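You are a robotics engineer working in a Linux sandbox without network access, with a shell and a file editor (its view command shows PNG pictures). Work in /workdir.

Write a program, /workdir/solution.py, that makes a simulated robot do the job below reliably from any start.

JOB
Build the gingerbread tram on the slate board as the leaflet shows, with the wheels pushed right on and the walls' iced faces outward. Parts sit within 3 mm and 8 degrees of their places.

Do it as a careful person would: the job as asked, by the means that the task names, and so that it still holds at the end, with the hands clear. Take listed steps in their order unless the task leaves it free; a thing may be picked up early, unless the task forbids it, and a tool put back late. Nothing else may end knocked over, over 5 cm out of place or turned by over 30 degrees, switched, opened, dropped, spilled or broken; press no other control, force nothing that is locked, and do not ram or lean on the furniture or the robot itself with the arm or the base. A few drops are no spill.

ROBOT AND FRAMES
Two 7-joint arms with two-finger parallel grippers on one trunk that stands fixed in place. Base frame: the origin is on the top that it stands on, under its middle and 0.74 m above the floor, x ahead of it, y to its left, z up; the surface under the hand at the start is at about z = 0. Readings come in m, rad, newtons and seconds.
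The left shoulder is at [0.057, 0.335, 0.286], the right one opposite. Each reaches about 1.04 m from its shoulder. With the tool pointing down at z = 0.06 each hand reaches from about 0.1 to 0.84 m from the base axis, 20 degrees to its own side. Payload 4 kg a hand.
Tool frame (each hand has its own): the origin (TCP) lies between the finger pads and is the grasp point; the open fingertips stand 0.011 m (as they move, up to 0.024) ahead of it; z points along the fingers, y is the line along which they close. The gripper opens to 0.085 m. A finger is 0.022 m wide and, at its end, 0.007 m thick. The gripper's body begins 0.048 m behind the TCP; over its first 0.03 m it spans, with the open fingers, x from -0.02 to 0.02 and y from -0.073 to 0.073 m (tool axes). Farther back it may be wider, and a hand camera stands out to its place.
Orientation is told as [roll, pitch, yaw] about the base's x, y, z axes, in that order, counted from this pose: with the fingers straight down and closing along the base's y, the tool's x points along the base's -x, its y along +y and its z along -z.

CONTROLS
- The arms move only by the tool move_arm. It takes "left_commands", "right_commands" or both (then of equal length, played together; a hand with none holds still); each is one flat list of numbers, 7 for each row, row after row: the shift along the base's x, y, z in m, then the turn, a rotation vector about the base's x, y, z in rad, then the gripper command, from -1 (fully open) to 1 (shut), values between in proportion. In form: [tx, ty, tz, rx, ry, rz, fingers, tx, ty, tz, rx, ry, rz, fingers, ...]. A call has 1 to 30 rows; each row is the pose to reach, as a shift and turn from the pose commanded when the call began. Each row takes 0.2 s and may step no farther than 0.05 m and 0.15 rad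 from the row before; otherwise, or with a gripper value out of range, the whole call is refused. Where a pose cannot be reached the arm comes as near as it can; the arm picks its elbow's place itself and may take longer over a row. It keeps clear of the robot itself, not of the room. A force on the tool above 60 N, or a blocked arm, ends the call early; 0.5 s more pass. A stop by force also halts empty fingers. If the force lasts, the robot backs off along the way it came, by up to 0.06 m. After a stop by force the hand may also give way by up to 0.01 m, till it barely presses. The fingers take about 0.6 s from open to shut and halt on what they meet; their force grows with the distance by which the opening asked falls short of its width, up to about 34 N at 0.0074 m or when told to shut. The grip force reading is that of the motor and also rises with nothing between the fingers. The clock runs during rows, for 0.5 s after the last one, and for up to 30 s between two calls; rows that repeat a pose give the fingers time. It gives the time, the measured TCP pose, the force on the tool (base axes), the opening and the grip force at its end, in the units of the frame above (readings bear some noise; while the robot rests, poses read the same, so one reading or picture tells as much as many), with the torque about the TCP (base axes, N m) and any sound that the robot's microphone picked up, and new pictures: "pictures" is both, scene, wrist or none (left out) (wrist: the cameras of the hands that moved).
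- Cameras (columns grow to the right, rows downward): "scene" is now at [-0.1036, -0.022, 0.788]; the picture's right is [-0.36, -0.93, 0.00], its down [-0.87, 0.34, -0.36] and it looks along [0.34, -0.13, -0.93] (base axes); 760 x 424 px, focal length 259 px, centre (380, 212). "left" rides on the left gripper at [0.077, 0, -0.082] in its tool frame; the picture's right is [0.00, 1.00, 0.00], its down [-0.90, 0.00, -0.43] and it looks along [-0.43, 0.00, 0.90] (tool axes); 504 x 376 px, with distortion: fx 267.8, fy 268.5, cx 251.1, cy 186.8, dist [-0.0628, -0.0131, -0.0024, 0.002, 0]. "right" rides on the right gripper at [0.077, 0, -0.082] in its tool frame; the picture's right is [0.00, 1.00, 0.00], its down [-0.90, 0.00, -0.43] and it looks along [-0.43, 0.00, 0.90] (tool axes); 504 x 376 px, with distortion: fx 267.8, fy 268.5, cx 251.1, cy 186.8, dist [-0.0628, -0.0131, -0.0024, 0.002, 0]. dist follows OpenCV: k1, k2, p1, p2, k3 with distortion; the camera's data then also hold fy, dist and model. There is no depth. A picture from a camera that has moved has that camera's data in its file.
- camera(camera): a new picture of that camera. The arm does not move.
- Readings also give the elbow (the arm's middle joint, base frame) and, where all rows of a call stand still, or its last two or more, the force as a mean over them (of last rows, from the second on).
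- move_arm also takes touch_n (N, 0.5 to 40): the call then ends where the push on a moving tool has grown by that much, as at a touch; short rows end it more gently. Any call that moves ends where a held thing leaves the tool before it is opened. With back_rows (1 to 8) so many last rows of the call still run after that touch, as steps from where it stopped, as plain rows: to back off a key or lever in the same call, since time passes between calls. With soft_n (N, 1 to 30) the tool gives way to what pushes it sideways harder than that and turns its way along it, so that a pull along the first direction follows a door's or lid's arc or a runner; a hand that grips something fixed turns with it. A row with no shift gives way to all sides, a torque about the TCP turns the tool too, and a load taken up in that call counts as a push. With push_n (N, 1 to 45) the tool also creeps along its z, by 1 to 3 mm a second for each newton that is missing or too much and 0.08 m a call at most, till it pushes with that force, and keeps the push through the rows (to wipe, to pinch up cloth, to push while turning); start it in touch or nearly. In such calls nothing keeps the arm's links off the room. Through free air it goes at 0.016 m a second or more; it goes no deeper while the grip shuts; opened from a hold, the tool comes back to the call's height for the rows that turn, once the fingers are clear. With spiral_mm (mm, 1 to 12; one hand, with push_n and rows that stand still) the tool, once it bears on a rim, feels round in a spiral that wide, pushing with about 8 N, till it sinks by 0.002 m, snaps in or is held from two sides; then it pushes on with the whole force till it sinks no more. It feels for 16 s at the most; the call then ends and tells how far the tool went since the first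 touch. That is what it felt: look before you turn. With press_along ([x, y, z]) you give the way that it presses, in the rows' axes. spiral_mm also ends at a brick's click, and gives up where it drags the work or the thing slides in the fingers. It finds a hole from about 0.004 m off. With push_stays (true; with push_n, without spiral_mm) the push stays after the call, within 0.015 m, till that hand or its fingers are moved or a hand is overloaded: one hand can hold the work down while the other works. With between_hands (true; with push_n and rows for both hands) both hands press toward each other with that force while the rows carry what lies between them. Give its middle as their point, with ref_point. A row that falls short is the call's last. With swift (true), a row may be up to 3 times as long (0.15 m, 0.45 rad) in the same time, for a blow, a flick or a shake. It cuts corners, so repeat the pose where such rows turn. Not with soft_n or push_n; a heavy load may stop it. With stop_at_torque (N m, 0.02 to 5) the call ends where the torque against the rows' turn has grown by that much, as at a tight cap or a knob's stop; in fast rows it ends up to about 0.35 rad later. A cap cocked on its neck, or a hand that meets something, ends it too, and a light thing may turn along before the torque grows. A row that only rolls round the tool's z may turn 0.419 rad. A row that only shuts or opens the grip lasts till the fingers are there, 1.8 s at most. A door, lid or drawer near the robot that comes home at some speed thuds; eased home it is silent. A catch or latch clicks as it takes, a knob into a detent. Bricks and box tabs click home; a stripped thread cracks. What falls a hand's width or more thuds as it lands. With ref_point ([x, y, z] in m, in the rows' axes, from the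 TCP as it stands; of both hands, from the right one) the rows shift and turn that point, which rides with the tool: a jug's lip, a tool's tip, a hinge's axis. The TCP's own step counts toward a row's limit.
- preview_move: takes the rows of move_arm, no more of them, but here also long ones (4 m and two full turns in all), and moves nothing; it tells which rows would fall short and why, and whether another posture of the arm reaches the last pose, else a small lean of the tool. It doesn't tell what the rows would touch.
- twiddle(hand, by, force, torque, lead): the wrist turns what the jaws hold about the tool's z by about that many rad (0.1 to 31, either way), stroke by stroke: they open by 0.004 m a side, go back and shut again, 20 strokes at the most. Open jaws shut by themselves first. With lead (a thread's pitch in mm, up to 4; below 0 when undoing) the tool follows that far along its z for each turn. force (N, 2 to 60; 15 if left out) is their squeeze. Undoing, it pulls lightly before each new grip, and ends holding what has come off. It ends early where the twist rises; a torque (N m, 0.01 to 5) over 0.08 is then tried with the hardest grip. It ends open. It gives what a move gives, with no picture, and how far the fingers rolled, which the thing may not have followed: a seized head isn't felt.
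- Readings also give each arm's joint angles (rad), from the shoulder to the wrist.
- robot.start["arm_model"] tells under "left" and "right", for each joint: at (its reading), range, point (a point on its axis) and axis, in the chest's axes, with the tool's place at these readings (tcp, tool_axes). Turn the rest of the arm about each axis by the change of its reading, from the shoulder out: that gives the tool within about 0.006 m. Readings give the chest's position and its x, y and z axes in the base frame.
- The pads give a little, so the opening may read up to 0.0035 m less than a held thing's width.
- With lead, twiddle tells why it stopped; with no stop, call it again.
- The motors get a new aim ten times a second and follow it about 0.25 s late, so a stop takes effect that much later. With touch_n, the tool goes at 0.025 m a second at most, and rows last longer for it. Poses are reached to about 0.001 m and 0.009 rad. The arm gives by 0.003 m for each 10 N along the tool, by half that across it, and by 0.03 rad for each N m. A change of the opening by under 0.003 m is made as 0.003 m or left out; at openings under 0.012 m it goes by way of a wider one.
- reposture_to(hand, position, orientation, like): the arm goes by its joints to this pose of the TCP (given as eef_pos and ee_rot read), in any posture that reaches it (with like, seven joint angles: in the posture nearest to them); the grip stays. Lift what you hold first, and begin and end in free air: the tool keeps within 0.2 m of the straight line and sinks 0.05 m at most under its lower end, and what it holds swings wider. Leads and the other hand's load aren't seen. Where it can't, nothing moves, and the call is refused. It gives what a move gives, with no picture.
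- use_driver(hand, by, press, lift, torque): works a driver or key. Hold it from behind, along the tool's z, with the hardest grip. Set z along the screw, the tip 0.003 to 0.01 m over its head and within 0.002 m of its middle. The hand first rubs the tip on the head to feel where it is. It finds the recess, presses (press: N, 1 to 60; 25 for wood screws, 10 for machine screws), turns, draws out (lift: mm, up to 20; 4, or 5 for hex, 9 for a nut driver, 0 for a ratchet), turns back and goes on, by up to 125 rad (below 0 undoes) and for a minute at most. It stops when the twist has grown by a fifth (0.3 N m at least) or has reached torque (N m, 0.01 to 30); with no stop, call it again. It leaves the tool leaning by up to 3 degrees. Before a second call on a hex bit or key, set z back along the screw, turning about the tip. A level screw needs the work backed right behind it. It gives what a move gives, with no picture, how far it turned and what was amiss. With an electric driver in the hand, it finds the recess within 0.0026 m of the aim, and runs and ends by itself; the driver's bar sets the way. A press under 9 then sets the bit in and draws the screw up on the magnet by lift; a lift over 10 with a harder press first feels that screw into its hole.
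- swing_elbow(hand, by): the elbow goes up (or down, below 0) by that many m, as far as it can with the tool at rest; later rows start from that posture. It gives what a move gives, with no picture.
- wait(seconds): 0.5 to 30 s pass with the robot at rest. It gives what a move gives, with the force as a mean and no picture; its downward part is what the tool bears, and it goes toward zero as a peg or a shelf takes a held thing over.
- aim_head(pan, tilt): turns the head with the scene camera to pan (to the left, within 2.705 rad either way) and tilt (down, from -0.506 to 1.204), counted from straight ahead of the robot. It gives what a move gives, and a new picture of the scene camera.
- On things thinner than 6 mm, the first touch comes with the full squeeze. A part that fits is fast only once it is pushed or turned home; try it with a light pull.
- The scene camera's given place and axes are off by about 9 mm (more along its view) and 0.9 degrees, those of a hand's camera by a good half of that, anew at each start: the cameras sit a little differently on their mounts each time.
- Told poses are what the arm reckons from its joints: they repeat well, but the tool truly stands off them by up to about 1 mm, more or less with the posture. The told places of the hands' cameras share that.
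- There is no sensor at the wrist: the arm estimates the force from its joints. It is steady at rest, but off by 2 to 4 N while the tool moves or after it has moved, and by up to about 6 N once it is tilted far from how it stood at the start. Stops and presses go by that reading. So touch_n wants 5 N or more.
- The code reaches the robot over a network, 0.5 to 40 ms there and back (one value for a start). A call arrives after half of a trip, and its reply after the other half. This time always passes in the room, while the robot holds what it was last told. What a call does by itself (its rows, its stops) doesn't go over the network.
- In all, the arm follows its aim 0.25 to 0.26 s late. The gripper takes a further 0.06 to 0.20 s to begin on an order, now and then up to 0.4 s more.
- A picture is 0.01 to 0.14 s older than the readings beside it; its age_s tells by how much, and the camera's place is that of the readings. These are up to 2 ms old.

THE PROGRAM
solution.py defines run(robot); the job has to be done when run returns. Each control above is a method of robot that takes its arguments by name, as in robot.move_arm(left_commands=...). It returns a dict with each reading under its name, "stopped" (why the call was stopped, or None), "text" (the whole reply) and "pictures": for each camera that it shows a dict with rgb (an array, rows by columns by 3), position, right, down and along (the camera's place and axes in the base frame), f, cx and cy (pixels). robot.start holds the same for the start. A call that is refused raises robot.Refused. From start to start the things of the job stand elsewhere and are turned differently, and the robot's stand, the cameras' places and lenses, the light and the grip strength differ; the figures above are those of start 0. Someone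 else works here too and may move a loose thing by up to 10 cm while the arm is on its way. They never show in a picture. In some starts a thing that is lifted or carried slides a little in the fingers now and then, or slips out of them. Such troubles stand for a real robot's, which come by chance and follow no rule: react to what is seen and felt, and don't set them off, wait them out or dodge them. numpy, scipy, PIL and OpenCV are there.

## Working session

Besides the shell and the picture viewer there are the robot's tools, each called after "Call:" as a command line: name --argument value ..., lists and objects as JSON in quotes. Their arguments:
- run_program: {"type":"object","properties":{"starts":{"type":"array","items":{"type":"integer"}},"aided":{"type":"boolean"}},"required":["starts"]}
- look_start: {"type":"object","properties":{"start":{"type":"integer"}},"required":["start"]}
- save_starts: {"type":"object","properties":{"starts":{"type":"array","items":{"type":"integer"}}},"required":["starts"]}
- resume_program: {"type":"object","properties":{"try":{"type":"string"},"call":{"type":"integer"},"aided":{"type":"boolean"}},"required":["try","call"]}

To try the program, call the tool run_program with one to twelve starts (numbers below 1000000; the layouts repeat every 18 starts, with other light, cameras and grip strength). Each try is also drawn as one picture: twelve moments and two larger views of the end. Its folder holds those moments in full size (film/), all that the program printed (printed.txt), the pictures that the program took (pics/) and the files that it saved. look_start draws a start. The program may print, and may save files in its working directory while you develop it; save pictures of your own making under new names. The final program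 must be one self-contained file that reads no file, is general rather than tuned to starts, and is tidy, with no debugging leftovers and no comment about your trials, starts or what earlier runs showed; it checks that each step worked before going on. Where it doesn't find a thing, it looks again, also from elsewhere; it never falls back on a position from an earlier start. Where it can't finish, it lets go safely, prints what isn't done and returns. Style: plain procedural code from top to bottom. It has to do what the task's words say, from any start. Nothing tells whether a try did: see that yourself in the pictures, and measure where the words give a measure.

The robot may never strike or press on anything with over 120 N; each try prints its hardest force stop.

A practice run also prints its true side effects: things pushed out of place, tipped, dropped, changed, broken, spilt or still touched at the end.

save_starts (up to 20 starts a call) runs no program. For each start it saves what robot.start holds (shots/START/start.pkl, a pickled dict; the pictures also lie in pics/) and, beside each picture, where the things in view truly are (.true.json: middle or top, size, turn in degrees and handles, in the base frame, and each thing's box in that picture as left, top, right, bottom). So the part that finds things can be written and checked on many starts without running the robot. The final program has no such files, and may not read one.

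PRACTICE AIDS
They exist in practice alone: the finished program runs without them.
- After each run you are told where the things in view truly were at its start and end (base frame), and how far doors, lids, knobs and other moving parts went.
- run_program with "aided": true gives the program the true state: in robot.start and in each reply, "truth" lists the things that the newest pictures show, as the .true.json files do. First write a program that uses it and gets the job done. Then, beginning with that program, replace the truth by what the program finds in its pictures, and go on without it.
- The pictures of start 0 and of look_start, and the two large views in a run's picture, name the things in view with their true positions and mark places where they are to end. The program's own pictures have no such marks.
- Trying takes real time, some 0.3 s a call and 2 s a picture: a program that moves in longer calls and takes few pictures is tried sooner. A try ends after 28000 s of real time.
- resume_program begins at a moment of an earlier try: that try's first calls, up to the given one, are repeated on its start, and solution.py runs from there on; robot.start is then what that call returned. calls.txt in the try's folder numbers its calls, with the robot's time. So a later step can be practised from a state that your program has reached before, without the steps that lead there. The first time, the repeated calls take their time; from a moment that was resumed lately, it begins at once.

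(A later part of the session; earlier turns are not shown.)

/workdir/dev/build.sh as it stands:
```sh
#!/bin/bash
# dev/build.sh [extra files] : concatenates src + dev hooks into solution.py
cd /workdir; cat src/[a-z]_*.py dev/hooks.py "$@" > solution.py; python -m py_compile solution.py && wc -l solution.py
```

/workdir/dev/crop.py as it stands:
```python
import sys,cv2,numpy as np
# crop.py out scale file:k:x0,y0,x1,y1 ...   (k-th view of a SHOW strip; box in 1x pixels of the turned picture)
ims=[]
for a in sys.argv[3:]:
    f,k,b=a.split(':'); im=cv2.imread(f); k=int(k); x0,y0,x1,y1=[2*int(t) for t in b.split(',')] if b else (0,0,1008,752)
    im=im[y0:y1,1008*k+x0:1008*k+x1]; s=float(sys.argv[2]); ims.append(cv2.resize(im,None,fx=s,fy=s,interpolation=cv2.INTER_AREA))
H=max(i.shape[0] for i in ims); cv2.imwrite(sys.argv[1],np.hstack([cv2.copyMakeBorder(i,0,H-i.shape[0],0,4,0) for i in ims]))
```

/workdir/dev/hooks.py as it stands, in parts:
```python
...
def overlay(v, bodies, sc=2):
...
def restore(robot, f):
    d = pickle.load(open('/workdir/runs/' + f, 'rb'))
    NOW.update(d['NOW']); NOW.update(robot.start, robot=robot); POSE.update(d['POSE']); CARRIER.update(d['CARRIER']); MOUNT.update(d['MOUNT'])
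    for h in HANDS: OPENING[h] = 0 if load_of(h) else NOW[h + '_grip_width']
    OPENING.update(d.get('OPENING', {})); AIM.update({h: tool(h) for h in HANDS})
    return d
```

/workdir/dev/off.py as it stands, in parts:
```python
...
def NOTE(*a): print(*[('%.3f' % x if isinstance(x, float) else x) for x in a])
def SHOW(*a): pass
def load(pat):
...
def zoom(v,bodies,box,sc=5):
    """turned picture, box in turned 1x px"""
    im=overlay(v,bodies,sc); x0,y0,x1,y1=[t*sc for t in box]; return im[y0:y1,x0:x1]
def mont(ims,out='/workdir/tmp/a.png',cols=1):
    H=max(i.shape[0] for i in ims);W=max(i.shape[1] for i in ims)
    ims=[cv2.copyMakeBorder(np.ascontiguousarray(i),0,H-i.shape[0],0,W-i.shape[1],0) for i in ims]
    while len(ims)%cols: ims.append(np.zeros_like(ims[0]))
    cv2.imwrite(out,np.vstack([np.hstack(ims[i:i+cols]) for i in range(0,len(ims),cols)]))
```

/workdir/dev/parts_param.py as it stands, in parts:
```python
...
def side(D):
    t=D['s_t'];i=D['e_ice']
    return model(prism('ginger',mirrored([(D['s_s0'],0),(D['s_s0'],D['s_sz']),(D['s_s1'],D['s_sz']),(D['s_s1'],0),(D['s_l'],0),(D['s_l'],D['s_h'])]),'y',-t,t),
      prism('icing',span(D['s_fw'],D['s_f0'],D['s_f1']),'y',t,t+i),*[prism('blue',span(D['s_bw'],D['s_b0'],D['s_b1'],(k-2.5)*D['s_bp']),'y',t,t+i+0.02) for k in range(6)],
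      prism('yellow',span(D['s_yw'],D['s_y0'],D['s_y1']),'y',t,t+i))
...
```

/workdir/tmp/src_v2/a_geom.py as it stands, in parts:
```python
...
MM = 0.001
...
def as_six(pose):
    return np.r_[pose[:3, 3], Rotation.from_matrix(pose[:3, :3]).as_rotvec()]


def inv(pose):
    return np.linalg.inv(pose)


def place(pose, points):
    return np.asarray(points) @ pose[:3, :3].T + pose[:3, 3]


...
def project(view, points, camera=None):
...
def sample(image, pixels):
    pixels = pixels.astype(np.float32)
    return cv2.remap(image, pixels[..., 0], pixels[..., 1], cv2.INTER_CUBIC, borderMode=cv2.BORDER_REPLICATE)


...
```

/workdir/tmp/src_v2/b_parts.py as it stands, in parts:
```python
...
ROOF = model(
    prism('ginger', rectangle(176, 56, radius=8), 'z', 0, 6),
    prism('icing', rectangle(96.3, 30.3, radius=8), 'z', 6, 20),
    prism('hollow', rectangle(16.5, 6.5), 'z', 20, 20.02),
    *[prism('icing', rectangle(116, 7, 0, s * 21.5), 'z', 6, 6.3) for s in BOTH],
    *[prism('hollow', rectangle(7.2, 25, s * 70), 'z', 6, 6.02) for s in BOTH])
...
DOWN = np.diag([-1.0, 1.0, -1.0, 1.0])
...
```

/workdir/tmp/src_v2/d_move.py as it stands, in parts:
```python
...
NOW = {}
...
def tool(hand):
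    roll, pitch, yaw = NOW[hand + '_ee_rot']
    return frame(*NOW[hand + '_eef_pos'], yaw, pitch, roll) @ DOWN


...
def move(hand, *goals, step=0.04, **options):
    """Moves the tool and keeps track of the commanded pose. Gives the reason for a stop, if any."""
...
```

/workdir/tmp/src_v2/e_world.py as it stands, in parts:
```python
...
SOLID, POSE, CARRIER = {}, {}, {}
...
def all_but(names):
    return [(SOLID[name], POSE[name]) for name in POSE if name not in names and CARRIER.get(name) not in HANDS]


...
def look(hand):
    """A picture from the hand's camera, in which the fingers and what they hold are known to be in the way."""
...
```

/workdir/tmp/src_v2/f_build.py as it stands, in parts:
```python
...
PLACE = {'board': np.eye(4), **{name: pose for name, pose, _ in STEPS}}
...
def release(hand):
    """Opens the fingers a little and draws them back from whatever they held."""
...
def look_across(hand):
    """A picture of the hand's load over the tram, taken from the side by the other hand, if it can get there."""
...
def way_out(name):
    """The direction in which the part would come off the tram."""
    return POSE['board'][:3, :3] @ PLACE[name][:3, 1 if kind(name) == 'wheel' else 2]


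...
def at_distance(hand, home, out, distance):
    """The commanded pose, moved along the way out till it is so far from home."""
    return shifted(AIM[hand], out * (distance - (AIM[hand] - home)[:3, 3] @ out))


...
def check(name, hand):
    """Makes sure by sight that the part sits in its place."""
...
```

View /workdir/tmp/a.png

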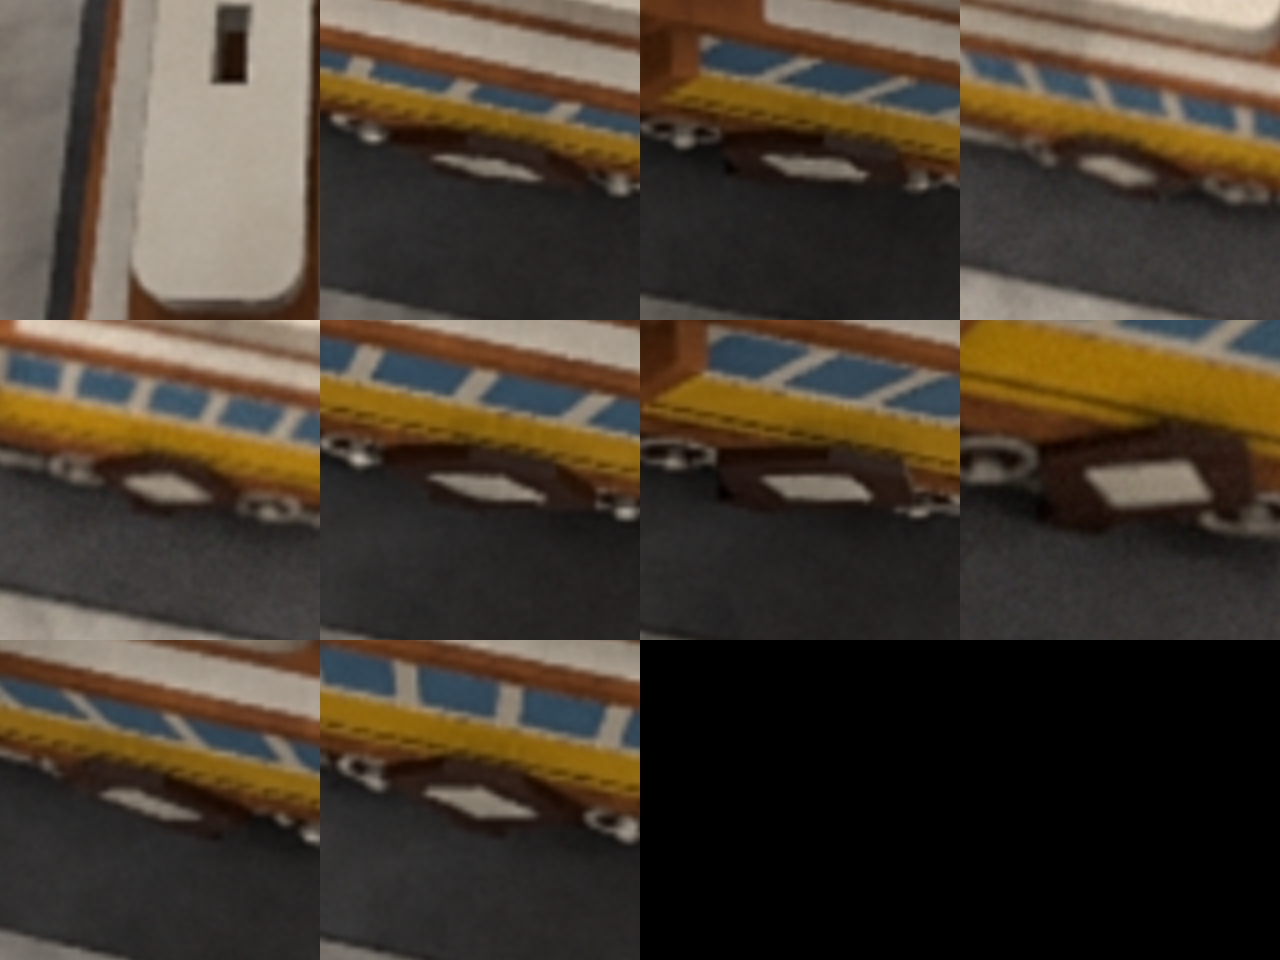

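```bash
cd /workdir && cat > tmp/rng.py <<'EOF'
import json,glob,collections,numpy as np
D=collections.defaultdict(dict)
for f in glob.glob('/workdir/shots/*/pics/*.true.json'):
    s=int(f.split('/')[3]); j=json.load(open(f)); j=j if isinstance(j,list) else j.get('things',j)
    for t in j:
        c=t.get('centre') or t.get('middle') or t.get('top'); D[t['name']][(s,round(c[0],2),round(c[1],2))]=c
for k,v in D.items():
    a=np.array(list(v.values())); print(k,len(a),a.min(0).round(2),a.max(0).round(2))
EOF
python tmp/rng.py; ls runs/030_start10/pics | grep scene | head; grep -E "guess floor|spot floor" runs/030_start10/log.txt | head -12 | cut -c1-150
```

```text
slate board 18 [ 0.27 -0.17  0.03] [0.43 0.1  0.03]
chocolate wheel 72 [0.14 0.   0.02] [0.33 0.36 0.02]
gingerbread floor 17 [ 0.06 -0.33  0.01] [ 0.45 -0.04  0.01]
gingerbread end wall 36 [0.29 0.07 0.05] [0.49 0.4  0.05]
gingerbread side wall 36 [ 0.3  -0.42  0.04] [ 0.56 -0.15  0.04]
gingerbread roof 18 [ 0.14 -0.44  0.01] [ 0.49 -0.11  0.01]
marzipan sign 35 [ 0.04 -0.26  0.01] [0.54 0.26 0.01]
chocolate pantograph 17 [0.15 0.12 0.03] [0.41 0.48 0.03]
biscuit holder 31 [ 0.27 -0.42  0.01] [0.53 0.45 0.01]
leaflet 8 [ 0.49 -0.16  0.13] [0.68 0.16 0.13]
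000_scene.json
000_scene.png
005_scene.json
005_scene.png
058_scene.json
058_scene.png
[46 133/71] guess floor 0.470 [ 438.42 -183.05]
[46 133/71]   spot floor [ -0.16   2.42   0.14   0.06  -0.26 -60.54] 0.167 15
[46 133/72]   spot floor [  4.17   2.28  -0.03   0.    -0.03 -23.38] 0.239 17
[49 143/84]   spot floor [ 4.37  0.31 -0.02  0.02 -0.   54.35] 0.129 4
[49 143/84] guess floor 0.468 [ 419.21 -129.26]
[49 143/84]   spot floor [-3.41  1.05  0.    0.02  0.01 48.27] 0.318 27
[49 143/85]   spot floor [-0.02 -0.61  0.01 -0.    0.01  9.01] 0.147 11
[52 161/98]   spot floor [  1.53   3.42  -0.04  -0.05  -0.14 -40.37] 0.306 15
[52 161/98] guess floor 0.459 [ 350.05 -156.16]
[52 161/99]   spot floor [ 2.24  8.96  0.15  0.   -0.07 33.09] 0.043 2
[52 161/99]   spot floor [ 2.37  7.03  0.06 -0.01  0.03 73.  ] 0.143 8
[55 164/108]   spot floor [0. 0. 0. 0. 0. 0.] 0.000 0
```

View /workdir/runs/030_start10/film.png

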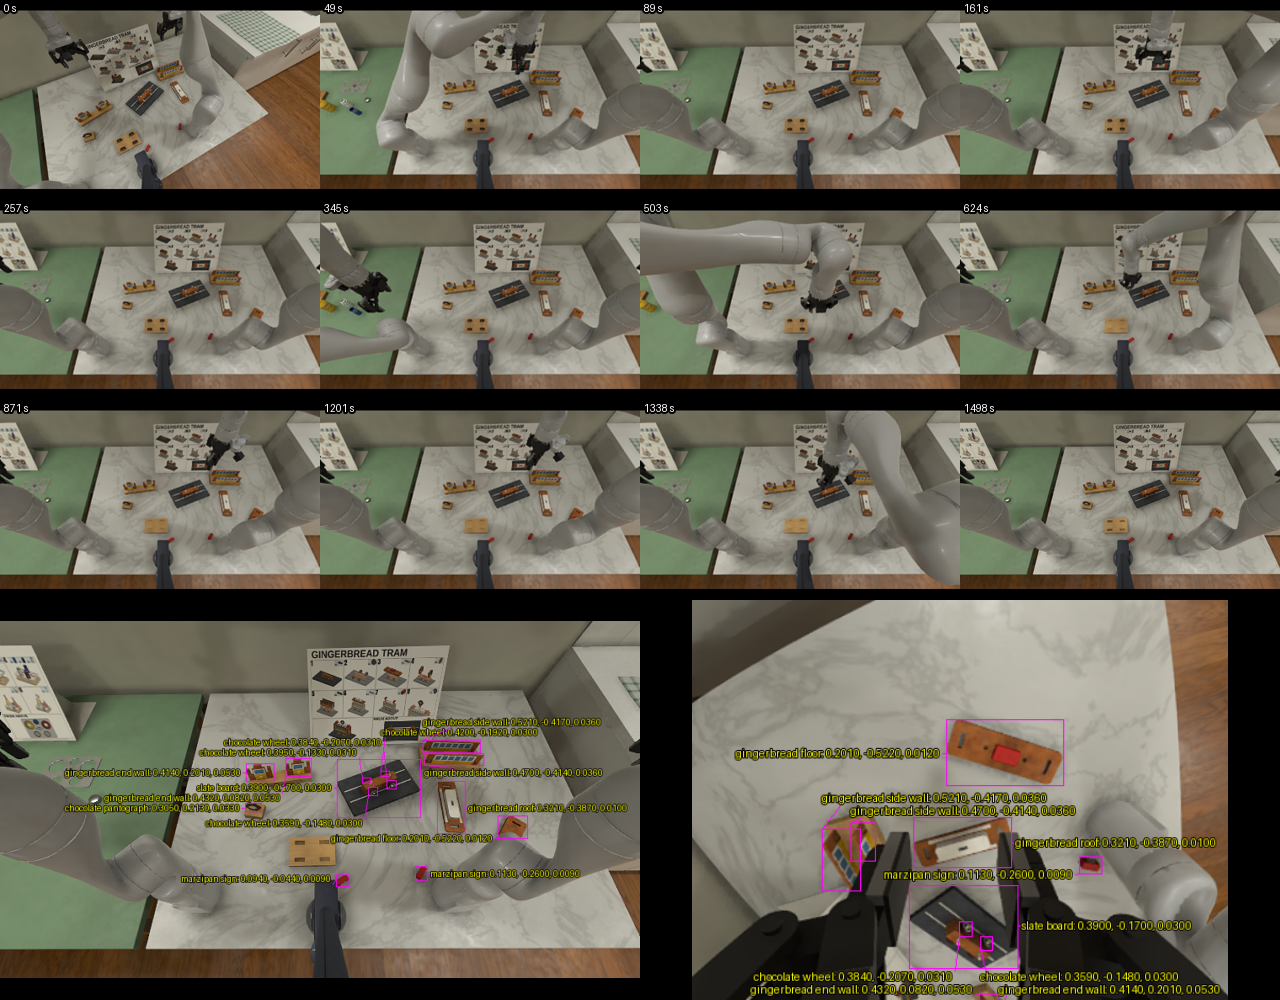

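```bash
cd /workdir && d=runs/030_start9; sed -n '/CHECK side wall 2/,/CHECK sign 1/p' $d/log.txt | grep -E "grip|pushed|caught|SLID|TROUBLE|CHECK|width|part|held" | cut -c1-130 | head -60; grep -E "CHECK (end|side|floor)" $d/log.txt; python dev/crop.py tmp/a.png 0.75 $d/s371_roof_place.jpg:0: $d/s469_sign_1_pick.jpg:1: 2>/dev/null || ls $d | grep sign_1
```

```text
[346 766/539] CHECK side wall 2 [ 0.25 -0.6   0.28 10.88  1.06 -2.57] 0.756 309 True
[346 766/550] grip ('right', 0, 0, 15, 0) 1.249 2 [ 5.    0.   31.66]
[353 788/557] part roof [-0.05  0.03 -0.03  7.37 -5.73 -0.15] 0.906 1283 z 0.354
[356 792/560] width 29.500 16.700 [2.0, 0.4, -0.9]
[362 802/568] held roof [ 0.09  0.62  1.15  5.38 -5.85 -6.4 ] 0.764 415 0.764 1
[366 810/583] held roof [-0.35  0.19  0.08  2.61  6.74 -2.02] 0.839 455 0.839 1
[370 818/590] pushed [ 0.94 -0.29 15.23] [0.7, -0.9, 0.3]
[371 818/591] SLID roof [-1.21 -0.1   1.27  1.   23.27 -0.23] 0.904 497 0.843 1
[371 818/591] caught roof [11.98 14.73] [0.71 0.91] 0.021
[373 820/597] held roof [ 0.02 -0.02 -0.37 -0.41 -2.11  0.33] 0.880 440 0.880 1
[377 828/604] pushed [ 0.17 -0.45  8.86] [0.8, -0.1, 0.5]
[378 828/606] held roof [ -0.25  -0.06   0.5   -4.51 -21.82   3.01] 0.907 448 0.907 1
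[378 828/608] caught roof [10.1   6.08] [0.96 1.1 ] 0.029
[379 832/612] pushed [ 0.03 -0.29  6.19] [1.5, -0.5, 1.2]
[381 833/616] held roof [  0.37  -0.01   0.78  -1.19 -17.12  -0.63] 0.909 447 0.909 1
[386 842/622] pushed [-0.37 -0.52  8.16] [1.1, 0.5, 0.3]
[387 842/625] held roof [  0.39  -0.12  -0.2   -2.08 -11.19  -1.61] 0.919 411 0.919 1
[387 842/626] caught roof [9.62 7.39] [0.67 0.64] 0.016
[388 846/630] pushed [-0.27 -0.13  5.97] [0.2, 0.2, 0.2]
[390 847/638] held roof [  0.21  -0.04   1.08   0.03 -29.32  -0.82] 0.863 441 0.863 1
[395 856/645] pushed [ 0.13 -0.19  8.01] [0.0, 1.0, -0.1]
[396 856/647] held roof [ 0.53 -0.15 -0.26 -1.19 -4.59 -1.02] 0.888 422 0.888 1
[396 856/648] caught roof [9.24 7.26] [1.27 1.36] 0.015
[397 860/651] pushed [ 1.09 -0.3   5.53] [-0.8, -0.4, 1.1]
[399 862/654] SLID roof [  2.16  -0.11  -0.96  -1.95 -66.18   0.09] 0.920 470 0.849 1
[405 872/661] pushed [-0.57 -1.25  9.71] [1.0, -0.6, 1.7]
[406 872/664] held roof [  0.33   0.28   0.75  -1.2  -24.15  -1.61] 0.907 400 0.907 1
[406 872/666] caught roof [11.25  6.61] [0.74 0.17] 0.033
[407 876/673] pushed [-0.67  0.74  6.88] [-0.4, -0.1, -1.2]
[409 877/677] held roof [  0.25  -0.06   0.68  -1.49 -30.41  -0.02] 0.923 458 0.923 1
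[415 887/690] pushed [-0.52 -1.1   7.95] [2.0, -0.1, 0.7]
[416 887/691] SLID roof [-0.56 -0.14 -0.71 -4.97 75.93  1.5 ] 0.937 488 0.741 1
[416 887/692] caught roof [ 3.51 14.88] [3.46 2.29] 0.082
[418 889/700] held roof [-0.17  0.05  0.01 -3.13  4.14  0.88] 0.899 462 0.899 1
[425 900/712] pushed [ 0.05 -0.06  9.05] [0.9, -0.3, -1.2]
[426 900/714] held roof [  0.11  -0.36   0.53   1.38 -26.39  -2.67] 0.900 406 0.900 1
[426 900/715] caught roof [10.93  6.23] [0.83 0.83] 0.034
[427 904/723] pushed [-1.94 -0.25  6.03] [0.8, 0.3, -1.1]
[429 906/728] held roof [  0.26   0.27   0.32   1.67 -24.91  -2.41] 0.899 462 0.899 1
[435 916/740] pushed [-0.07 -0.44  8.92] [-0.1, 0.8, 2.3]
[436 916/741] held roof [  0.32  -0.1   -0.37   0.12 -11.6   -0.94] 0.905 437 0.905 1
[436 916/741] caught roof [10.9   7.28] [2.41 2.48] 0.026
[437 920/747] pushed [1.23 0.66 5.7 ] [0.8, 0.9, -0.6]
[438 921/749] TROUBLE roof the roof does not go in
[444 925/754] held roof [  0.07   0.16   0.74   0.37 -18.71   0.12] 0.830 420 0.830 1
[448 931/765] held roof [  0.89   0.05   0.39   0.1  -14.68   0.58] 0.945 468 0.945 1
[452 938/770] pushed [-0.37 -0.2   7.93] [1.5, 0.7, -1.7]
[453 938/773] held roof [ 0.35 -0.01 -0.5  -1.06 -8.18  0.27] 0.948 403 0.948 1
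[453 938/774] caught roof [9.4  8.09] [0.66 0.18] 0.011
[454 943/778] pushed [ 0.03  0.3  -1.96] [1.8, 2.0, -1.1]
[460 948/784] CHECK roof [ 0.01  0.09  0.66 16.73 -8.16 -0.33] 0.996 1066 True
[460 948/786] grip ('right', 0, 0, 0, 180) 0.464 2 [ 0.    0.   25.92]
[467 966/794] part sign 1 [-0.02  0.03  0.04  0.02  1.02 -0.33] 0.980 246 z 1.077
[469 969/796] TROUBLE sign 1 the fingers have met something on their way to the sign 1
[472 972/801] grip ('right', 0, 1, 0, 180) 0.485 2 [ 0.    0.   26.42]
[479 987/811] part sign 1 [-0.09  0.02  0.09  8.7   7.69  2.14] 0.980 247 z 1.698
[482 991/813] width 33.100 15.000 [-1.3, 0.2, 3.4]
[488 1005/826] held sign 1 [ 0.24 -1.08  0.65  2.4   2.46 -2.35] 0.952 140 0.952 1
[492 1010/836] held sign 1 [-0.09  0.02 -0.37  1.47  2.76 -1.62] 0.801 117 0.801 1
[498 1020/846] pushed [-0.29 -0.13  1.75] [1.2, 0.5, -1.0]
[215 494/375] CHECK floor [-0.31  0.05  0.65 -1.02  1.52  2.92] 0.898 806 True
[246 558/411] CHECK end wall 1 [-0.17  0.05 -0.85  2.15  3.46  3.39] 0.962 379 True
[276 611/441] CHECK end wall 2 [ 0.17  0.09 -0.74  1.88 -1.05 -3.31] 0.971 461 True
[311 688/486] CHECK side wall 1 [ 0.25  0.67  0.12 10.8  -0.25 -0.7 ] 0.981 405 True
[346 766/539] CHECK side wall 2 [ 0.25 -0.6   0.28 10.88  1.06 -2.57] 0.756 309 True
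s467_sign_1_pick.jpg
s467_sign_1_pick.pkl
s470_sign_1_trouble.jpg
s470_sign_1_trouble.pkl
s479_sign_1_pick.jpg
s479_sign_1_pick.pkl
s492_sign_1_place.jpg
s492_sign_1_place.pkl
s499_sign_1_place.jpg
s499_sign_1_place.pkl
s506_sign_1_check.jpg
s506_sign_1_check.pkl
```

```bash
cd /workdir && grep -E "floor" -A1 runs/024_start40/log.txt | grep -E "pushed|CHECK|TROUBLE|caught" | head -12 | cut -c1-140; cat > tmp/p3.py <<'EOF'
exec(open('/workdir/dev/off.py').read())
load('030_start9/s467'); P=POSE['sign 1'].copy()
v=load('030_start9/s470')
print(as_six(inv(P)@tool('right')@inv(DOWN))/MM, P[:3,3], NOW['right_ft_force'], NOW['right_joint angles'], NOW['right_elbow'])
print(NOW['text'][:300])
ims=[overlay(v[0],all_but([]),1)]
v=load('030_start9/s378'); ims.append(overlay(v[0],[],1))
mont(ims,cols=2)
EOF
python tmp/p3.py; sed -n 466,471p runs/030_start9/calls.txt
```

```text
[197 450/405] caught floor (0, 0) (np.float64(9.16491060325281), np.float64(0.7440180013021295), np.float64(0.00611321289242919))
[202 459/416] caught floor (0, 0) (np.float64(9.18045687273316), np.float64(0.7336147973271507), np.float64(0.0084723916692971))
[210 471/431] caught floor (1.2, 0) (np.float64(9.375423730319287), np.float64(0.5823133748419862), np.float64(0.030170222512954516))
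[216 481/444] caught floor (-1.2, 0) (np.float64(8.992695605251544), np.float64(0.9745015396912359), np.float64(0.005512633557704668))
[221 489/455] caught floor (0, 1.1) (np.float64(10.577295500727992), np.float64(1.3654292555361407), np.float64(0.007379742514888055))
[229 501/468] caught floor (0, -1.1) (np.float64(8.663261944662297), np.float64(0.6893805166860218), np.float64(0.00875171930035466))
[237 512/482] caught floor (2.3, 0) (np.float64(11.057291023745695), np.float64(3.1260414322675127), np.float64(0.013380378608196462))
[246 526/497] caught floor (-2.3, 0) (np.float64(8.825530679632777), np.float64(1.4432968995966786), np.float64(0.00579602031803817))
[247 529/499] TROUBLE floor the floor does not go in
[260 544/521] caught floor (0, 0) (np.float64(9.125130425516723), np.float64(0.7911935573677242), np.float64(0.002750382239895281))
[267 555/534] caught floor (0, 0) (np.float64(9.124989960361319), np.float64(0.7690138247915337), np.float64(0.003441251787086103))
[273 566/547] caught floor (1.2, 0) (np.float64(9.198857610540925), np.float64(0.6005214658500102), np.float64(0.010101193001315636))
[    0.51    -0.14    29.08    -1.7      1.02 -1572.17] [0.45 0.06 0.  ] [0.0, -0.6, 4.5] [0.763, 0.883, -0.035, 1.435, 0.047, 0.831, 1.042] [0.2991, -0.109, 0.553]
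taken
466 966.0 s move_arm
467 966.1 s camera
468 967.2 s move_arm
469 968.9 s move_arm
470 968.9 s camera
471 970.5 s move_arm
```

View /workdir/tmp/a.png

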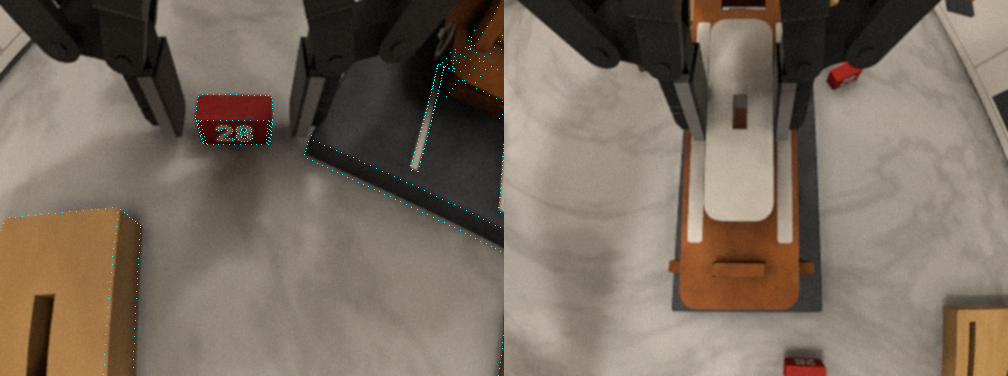

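```bash
cd /workdir && cat > dev/x4.py <<'EOF'

def run(robot):
    restore(robot, '030_start9/s378_roof_place.pkl')
    name, hand = 'roof', 'right'
    goal = POSE['board'] @ PLACE[name]
    out = way_out(name); home = goal @ inv(POSE[name])
    for d in np.arange(8, 0, -1.0):
        g = at_distance(hand, home, out, d * MM)
        move(hand, g, g, g, step=0.001)
        NOTE('cmd', d, as_six(inv(goal) @ tool(hand) @ POSE[name]) / MM, np.array(NOW[hand + '_ft_force']) @ POSE['board'][:3, :3], np.array(NOW[hand + '_moment']) @ POSE['board'][:3, :3], NOW[hand + '_grip_width'] / MM)
        if NOW[hand + '_ft_force'][2] > 12: break
    SHOW('stuck', [look(hand)] + look_across(hand))
    release(hand)
    try: check(name, hand)
    except Trouble as t: NOTE(t)
EOF
dev/build.sh dev/x4.py
```

```text
1548 solution.py
```

Call:
resume_program --try "030_start9" --call 378 --aided true

```text
start 9: the program ran to its end; ended at 868 s after 18 calls; force stops 0; side effects: none; picture: runs/033_start9/film.png
truly, at the start (base frame, m): slate board middle [0.332, -0.037, 0.03], turned -102.0 degrees; chocolate wheel middle [0.256, 0.208, 0.02], turned -90.0 degrees; chocolate wheel middle [0.306, 0.208, 0.02], turned -90.0 degrees; chocolate wheel middle [0.256, 0.138, 0.02], turned -90.0 degrees; chocolate wheel middle [0.306, 0.138, 0.02], turned -90.0 degrees; gingerbread floor middle [0.089, -0.163, 0.012], turned -10.0 degrees; gingerbread end wall middle [0.434, 0.273, 0.053], turned -67.0 degrees; gingerbread end wall middle [0.481, 0.163, 0.053], turned -67.0 degrees; gingerbread side wall middle [0.482, -0.283, 0.036], turned -106.0 degrees; gingerbread side wall middle [0.532, -0.298, 0.036], turned -106.0 degrees; gingerbread roof middle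 [0.264, -0.433, 0.01], turned 25.0 degrees; marzipan sign middle [0.454, 0.059, 0.009], turned -164.0 degrees; marzipan sign middle [0.347, -0.207, 0.009], turned -15.0 degrees; chocolate pantograph middle [0.345, 0.303, 0.033], turned -84.0 degrees; biscuit holder middle [0.507, -0.291, 0.01], turned -106.0 degrees; biscuit holder middle [0.458, 0.218, 0.011], turned -67.0 degrees
truly, at the end (base frame, m): slate board middle [0.332, -0.037, 0.03], turned -102.0 degrees; chocolate wheel middle [0.32, -0.001, 0.03], turned -102.0 degrees; chocolate wheel middle [0.307, -0.064, 0.031], turned 78.0 degrees; gingerbread floor middle [0.332, -0.037, 0.058], turned 78.0 degrees; gingerbread end wall middle [0.347, 0.032, 0.087], turned 168.0 degrees; gingerbread end wall middle [0.317, -0.104, 0.087], turned -12.0 degrees; gingerbread side wall middle [0.31, -0.031, 0.086], turned -102.0 degrees; gingerbread side wall middle [0.354, -0.041, 0.086], turned 78.0 degrees; gingerbread roof middle [0.33, -0.036, 0.135], turned 79.0 degrees; marzipan sign middle [0.454, 0.059, 0.009], turned -164.0 degrees; marzipan sign middle [0.347, -0.207, 0.009], turned -15.0 degrees; chocolate pantograph middle [0.345, 0.303, 0.033], turned -84.0 degrees; biscuit holder middle [0.281, 0.175, 0.006], turned -90.0 degrees; biscuit holder middle [0.458, 0.218, 0.011], turned -67.0 degrees; leaflet middle [0.704, 0.051, 0.133], turned -87.0 degrees; biscuit holder middle [0.506, -0.29, 0.01], turned -106.0 degrees
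```

```bash
cd /workdir && cat runs/033*/log.txt; f=$(ls runs/033*/*stuck.jpg); python dev/crop.py tmp/a.png 0.75 $f:0: $f:1:
```

```text
[1 829/590] cmd 8.000 [  0.81  -0.28   7.66  -2.13 -28.76   1.23] [ 0.1  -1.    0.39] [ 0.16 -0.15  0.02] 29.200
[2 831/593] cmd 7.000 [  1.29  -0.25   6.45  -1.18 -30.77   0.96] [ 0.06 -0.81  0.19] [ 0.1  -0.18  0.02] 29.200
[3 832/595] cmd 6.000 [  1.44  -0.07   5.85  -3.16 -30.73  -0.55] [ 0.28 -1.39  1.38] [ 0.09 -0.1   0.03] 29.200
[4 834/598] cmd 5.000 [  1.62  -0.3    5.76  -2.13 -28.76   1.23] [ 0.31 -1.    3.09] [ 0.13 -0.06  0.07] 29.200
[5 835/601] cmd 4.000 [  1.29  -0.15   5.56  -2.17 -28.74  -0.77] [ 0.81 -1.43  4.98] [ 0.13 -0.04  0.03] 29.200
[6 836/605] cmd 3.000 [  1.74  -0.37   5.36  -2.13 -28.76   1.23] [-0.75  0.26  7.31] [-0.03 -0.09  0.09] 29.200
[7 838/609] cmd 2.000 [  1.62  -0.36   5.36  -4.11 -28.73  -0.27] [-0.08 -0.04  9.6 ] [-0.03 -0.01  0.07] 29.200
[8 840/613] cmd 1.000 [  1.52  -0.37   5.36  -4.11 -28.73  -0.27] [ 0.04 -0.11  9.  ] [-0.05 -0.01  0.07] 29.200
[11 850/646] across [ 0.77 -1.53 -0.03  2.91  4.09 -5.04] 0.936 451
[18 868/664] place [331.11 -36.73   0.85] [ 0.3   0.2   0.21 -1.5   1.06 -5.41] 0.842 223
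[18 868/664]   shows roof 0.957
[18 868/664] CHECK roof [   0.14    0.95    8.86   18.19 -112.2    12.29] 0.983 1097 True
[18 868/664] the roof does not sit in its place
```

View /workdir/tmp/a.png

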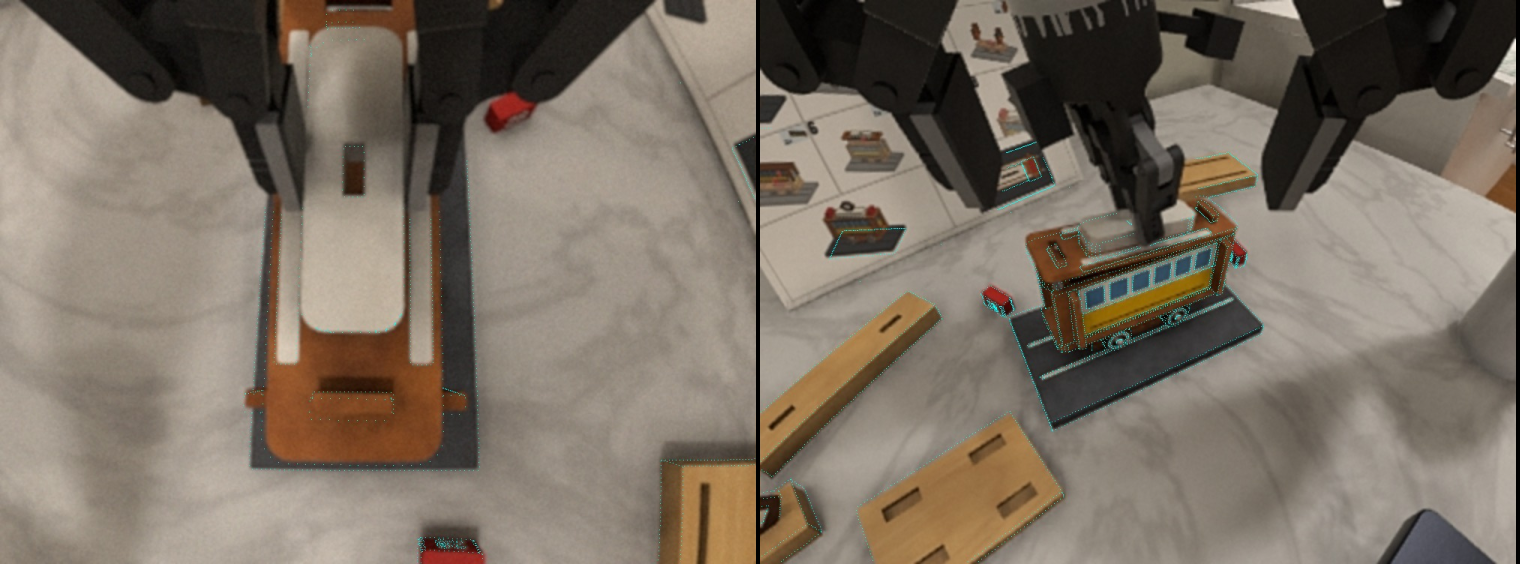

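```bash
cd /workdir && cat > tmp/p3.py <<'EOF'
exec(open('/workdir/dev/off.py').read())
v=load('033_start9/s011')
B=all_but([])+[(ROOF,tool('right')@POSE['roof'])]
ims=[zoom(v[1],B,[170,115,345,235],4),zoom(v[1],[],[170,115,345,235],4)]
w=load('033_start9/s018')
ims+=[overlay(x,[],2)[100:580,150:850] for x in w]
mont(ims,cols=2)
EOF
python tmp/p3.py
```

```text
(no output)
```

View /workdir/tmp/a.png

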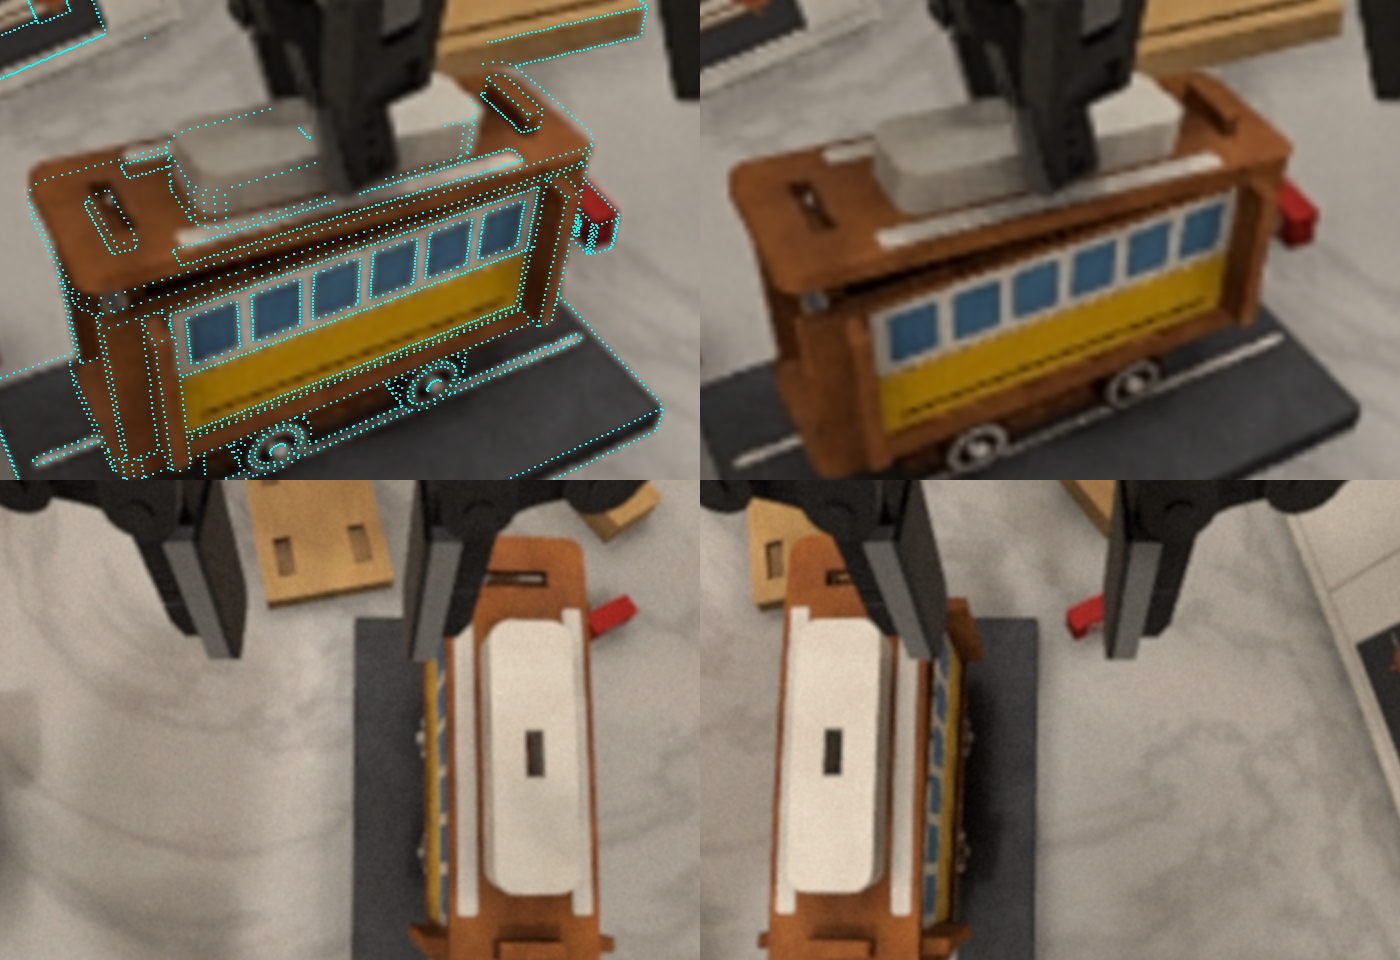

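```bash
cd /workdir
cat > tmp/p4.py <<'EOF'
exec(open('/workdir/dev/off.py').read())
v=load('030_start14/s693')[1]
P=POSE['sign 2']
for nm,p in (('slot',[0,0,18]),('slot',[8,1,18]),('slot',[-8,-1,18]),('top',[14.5,0,18]),('face',[12,7.5,9])):
    px=project(v,place(P,np.array([p])*MM)); print(nm,sample(v['rgb'],px[None])[0])
ims=[]
def rect(v,pose,z,L,W,s=4):
    g=np.stack([*np.meshgrid(np.arange(-L*s/2,L*s/2)/s,np.arange(-W*s/2,W*s/2)/s),np.full((W*s,L*s),z)],-1)*MM
    return sample(v['raw'],project(v,place(pose,g)))[:,:,::-1]
v=load('030_start9/s619')[0]; ims.append(rect(v,POSE['side wall holder'],20,200,90)); print(sample(v['rgb'],project(v,place(POSE['side wall holder'],np.array([[0,26,20],[0,-26,20],[0,0,20]])*MM))[None]))
v=load('033_start9/s011')[1]; ims.append(rect(v,POSE['wheel holder'],12,200,90)); ims.append(rect(v,POSE['end wall holder'],22,200,90))
mont(ims)
EOF
python tmp/p4.py
```

```text
slot [[58.65  7.44  6.39]]
slot [[59.66  7.53  6.41]]
slot [[46.78  5.77  5.78]]
top [[181.03  40.93  36.82]]
face [[108.28  24.52  20.01]]
[[[102.22  83.62  56.89]
  [ 68.11  44.83  21.09]
  [196.54 157.19 103.3 ]]]
```

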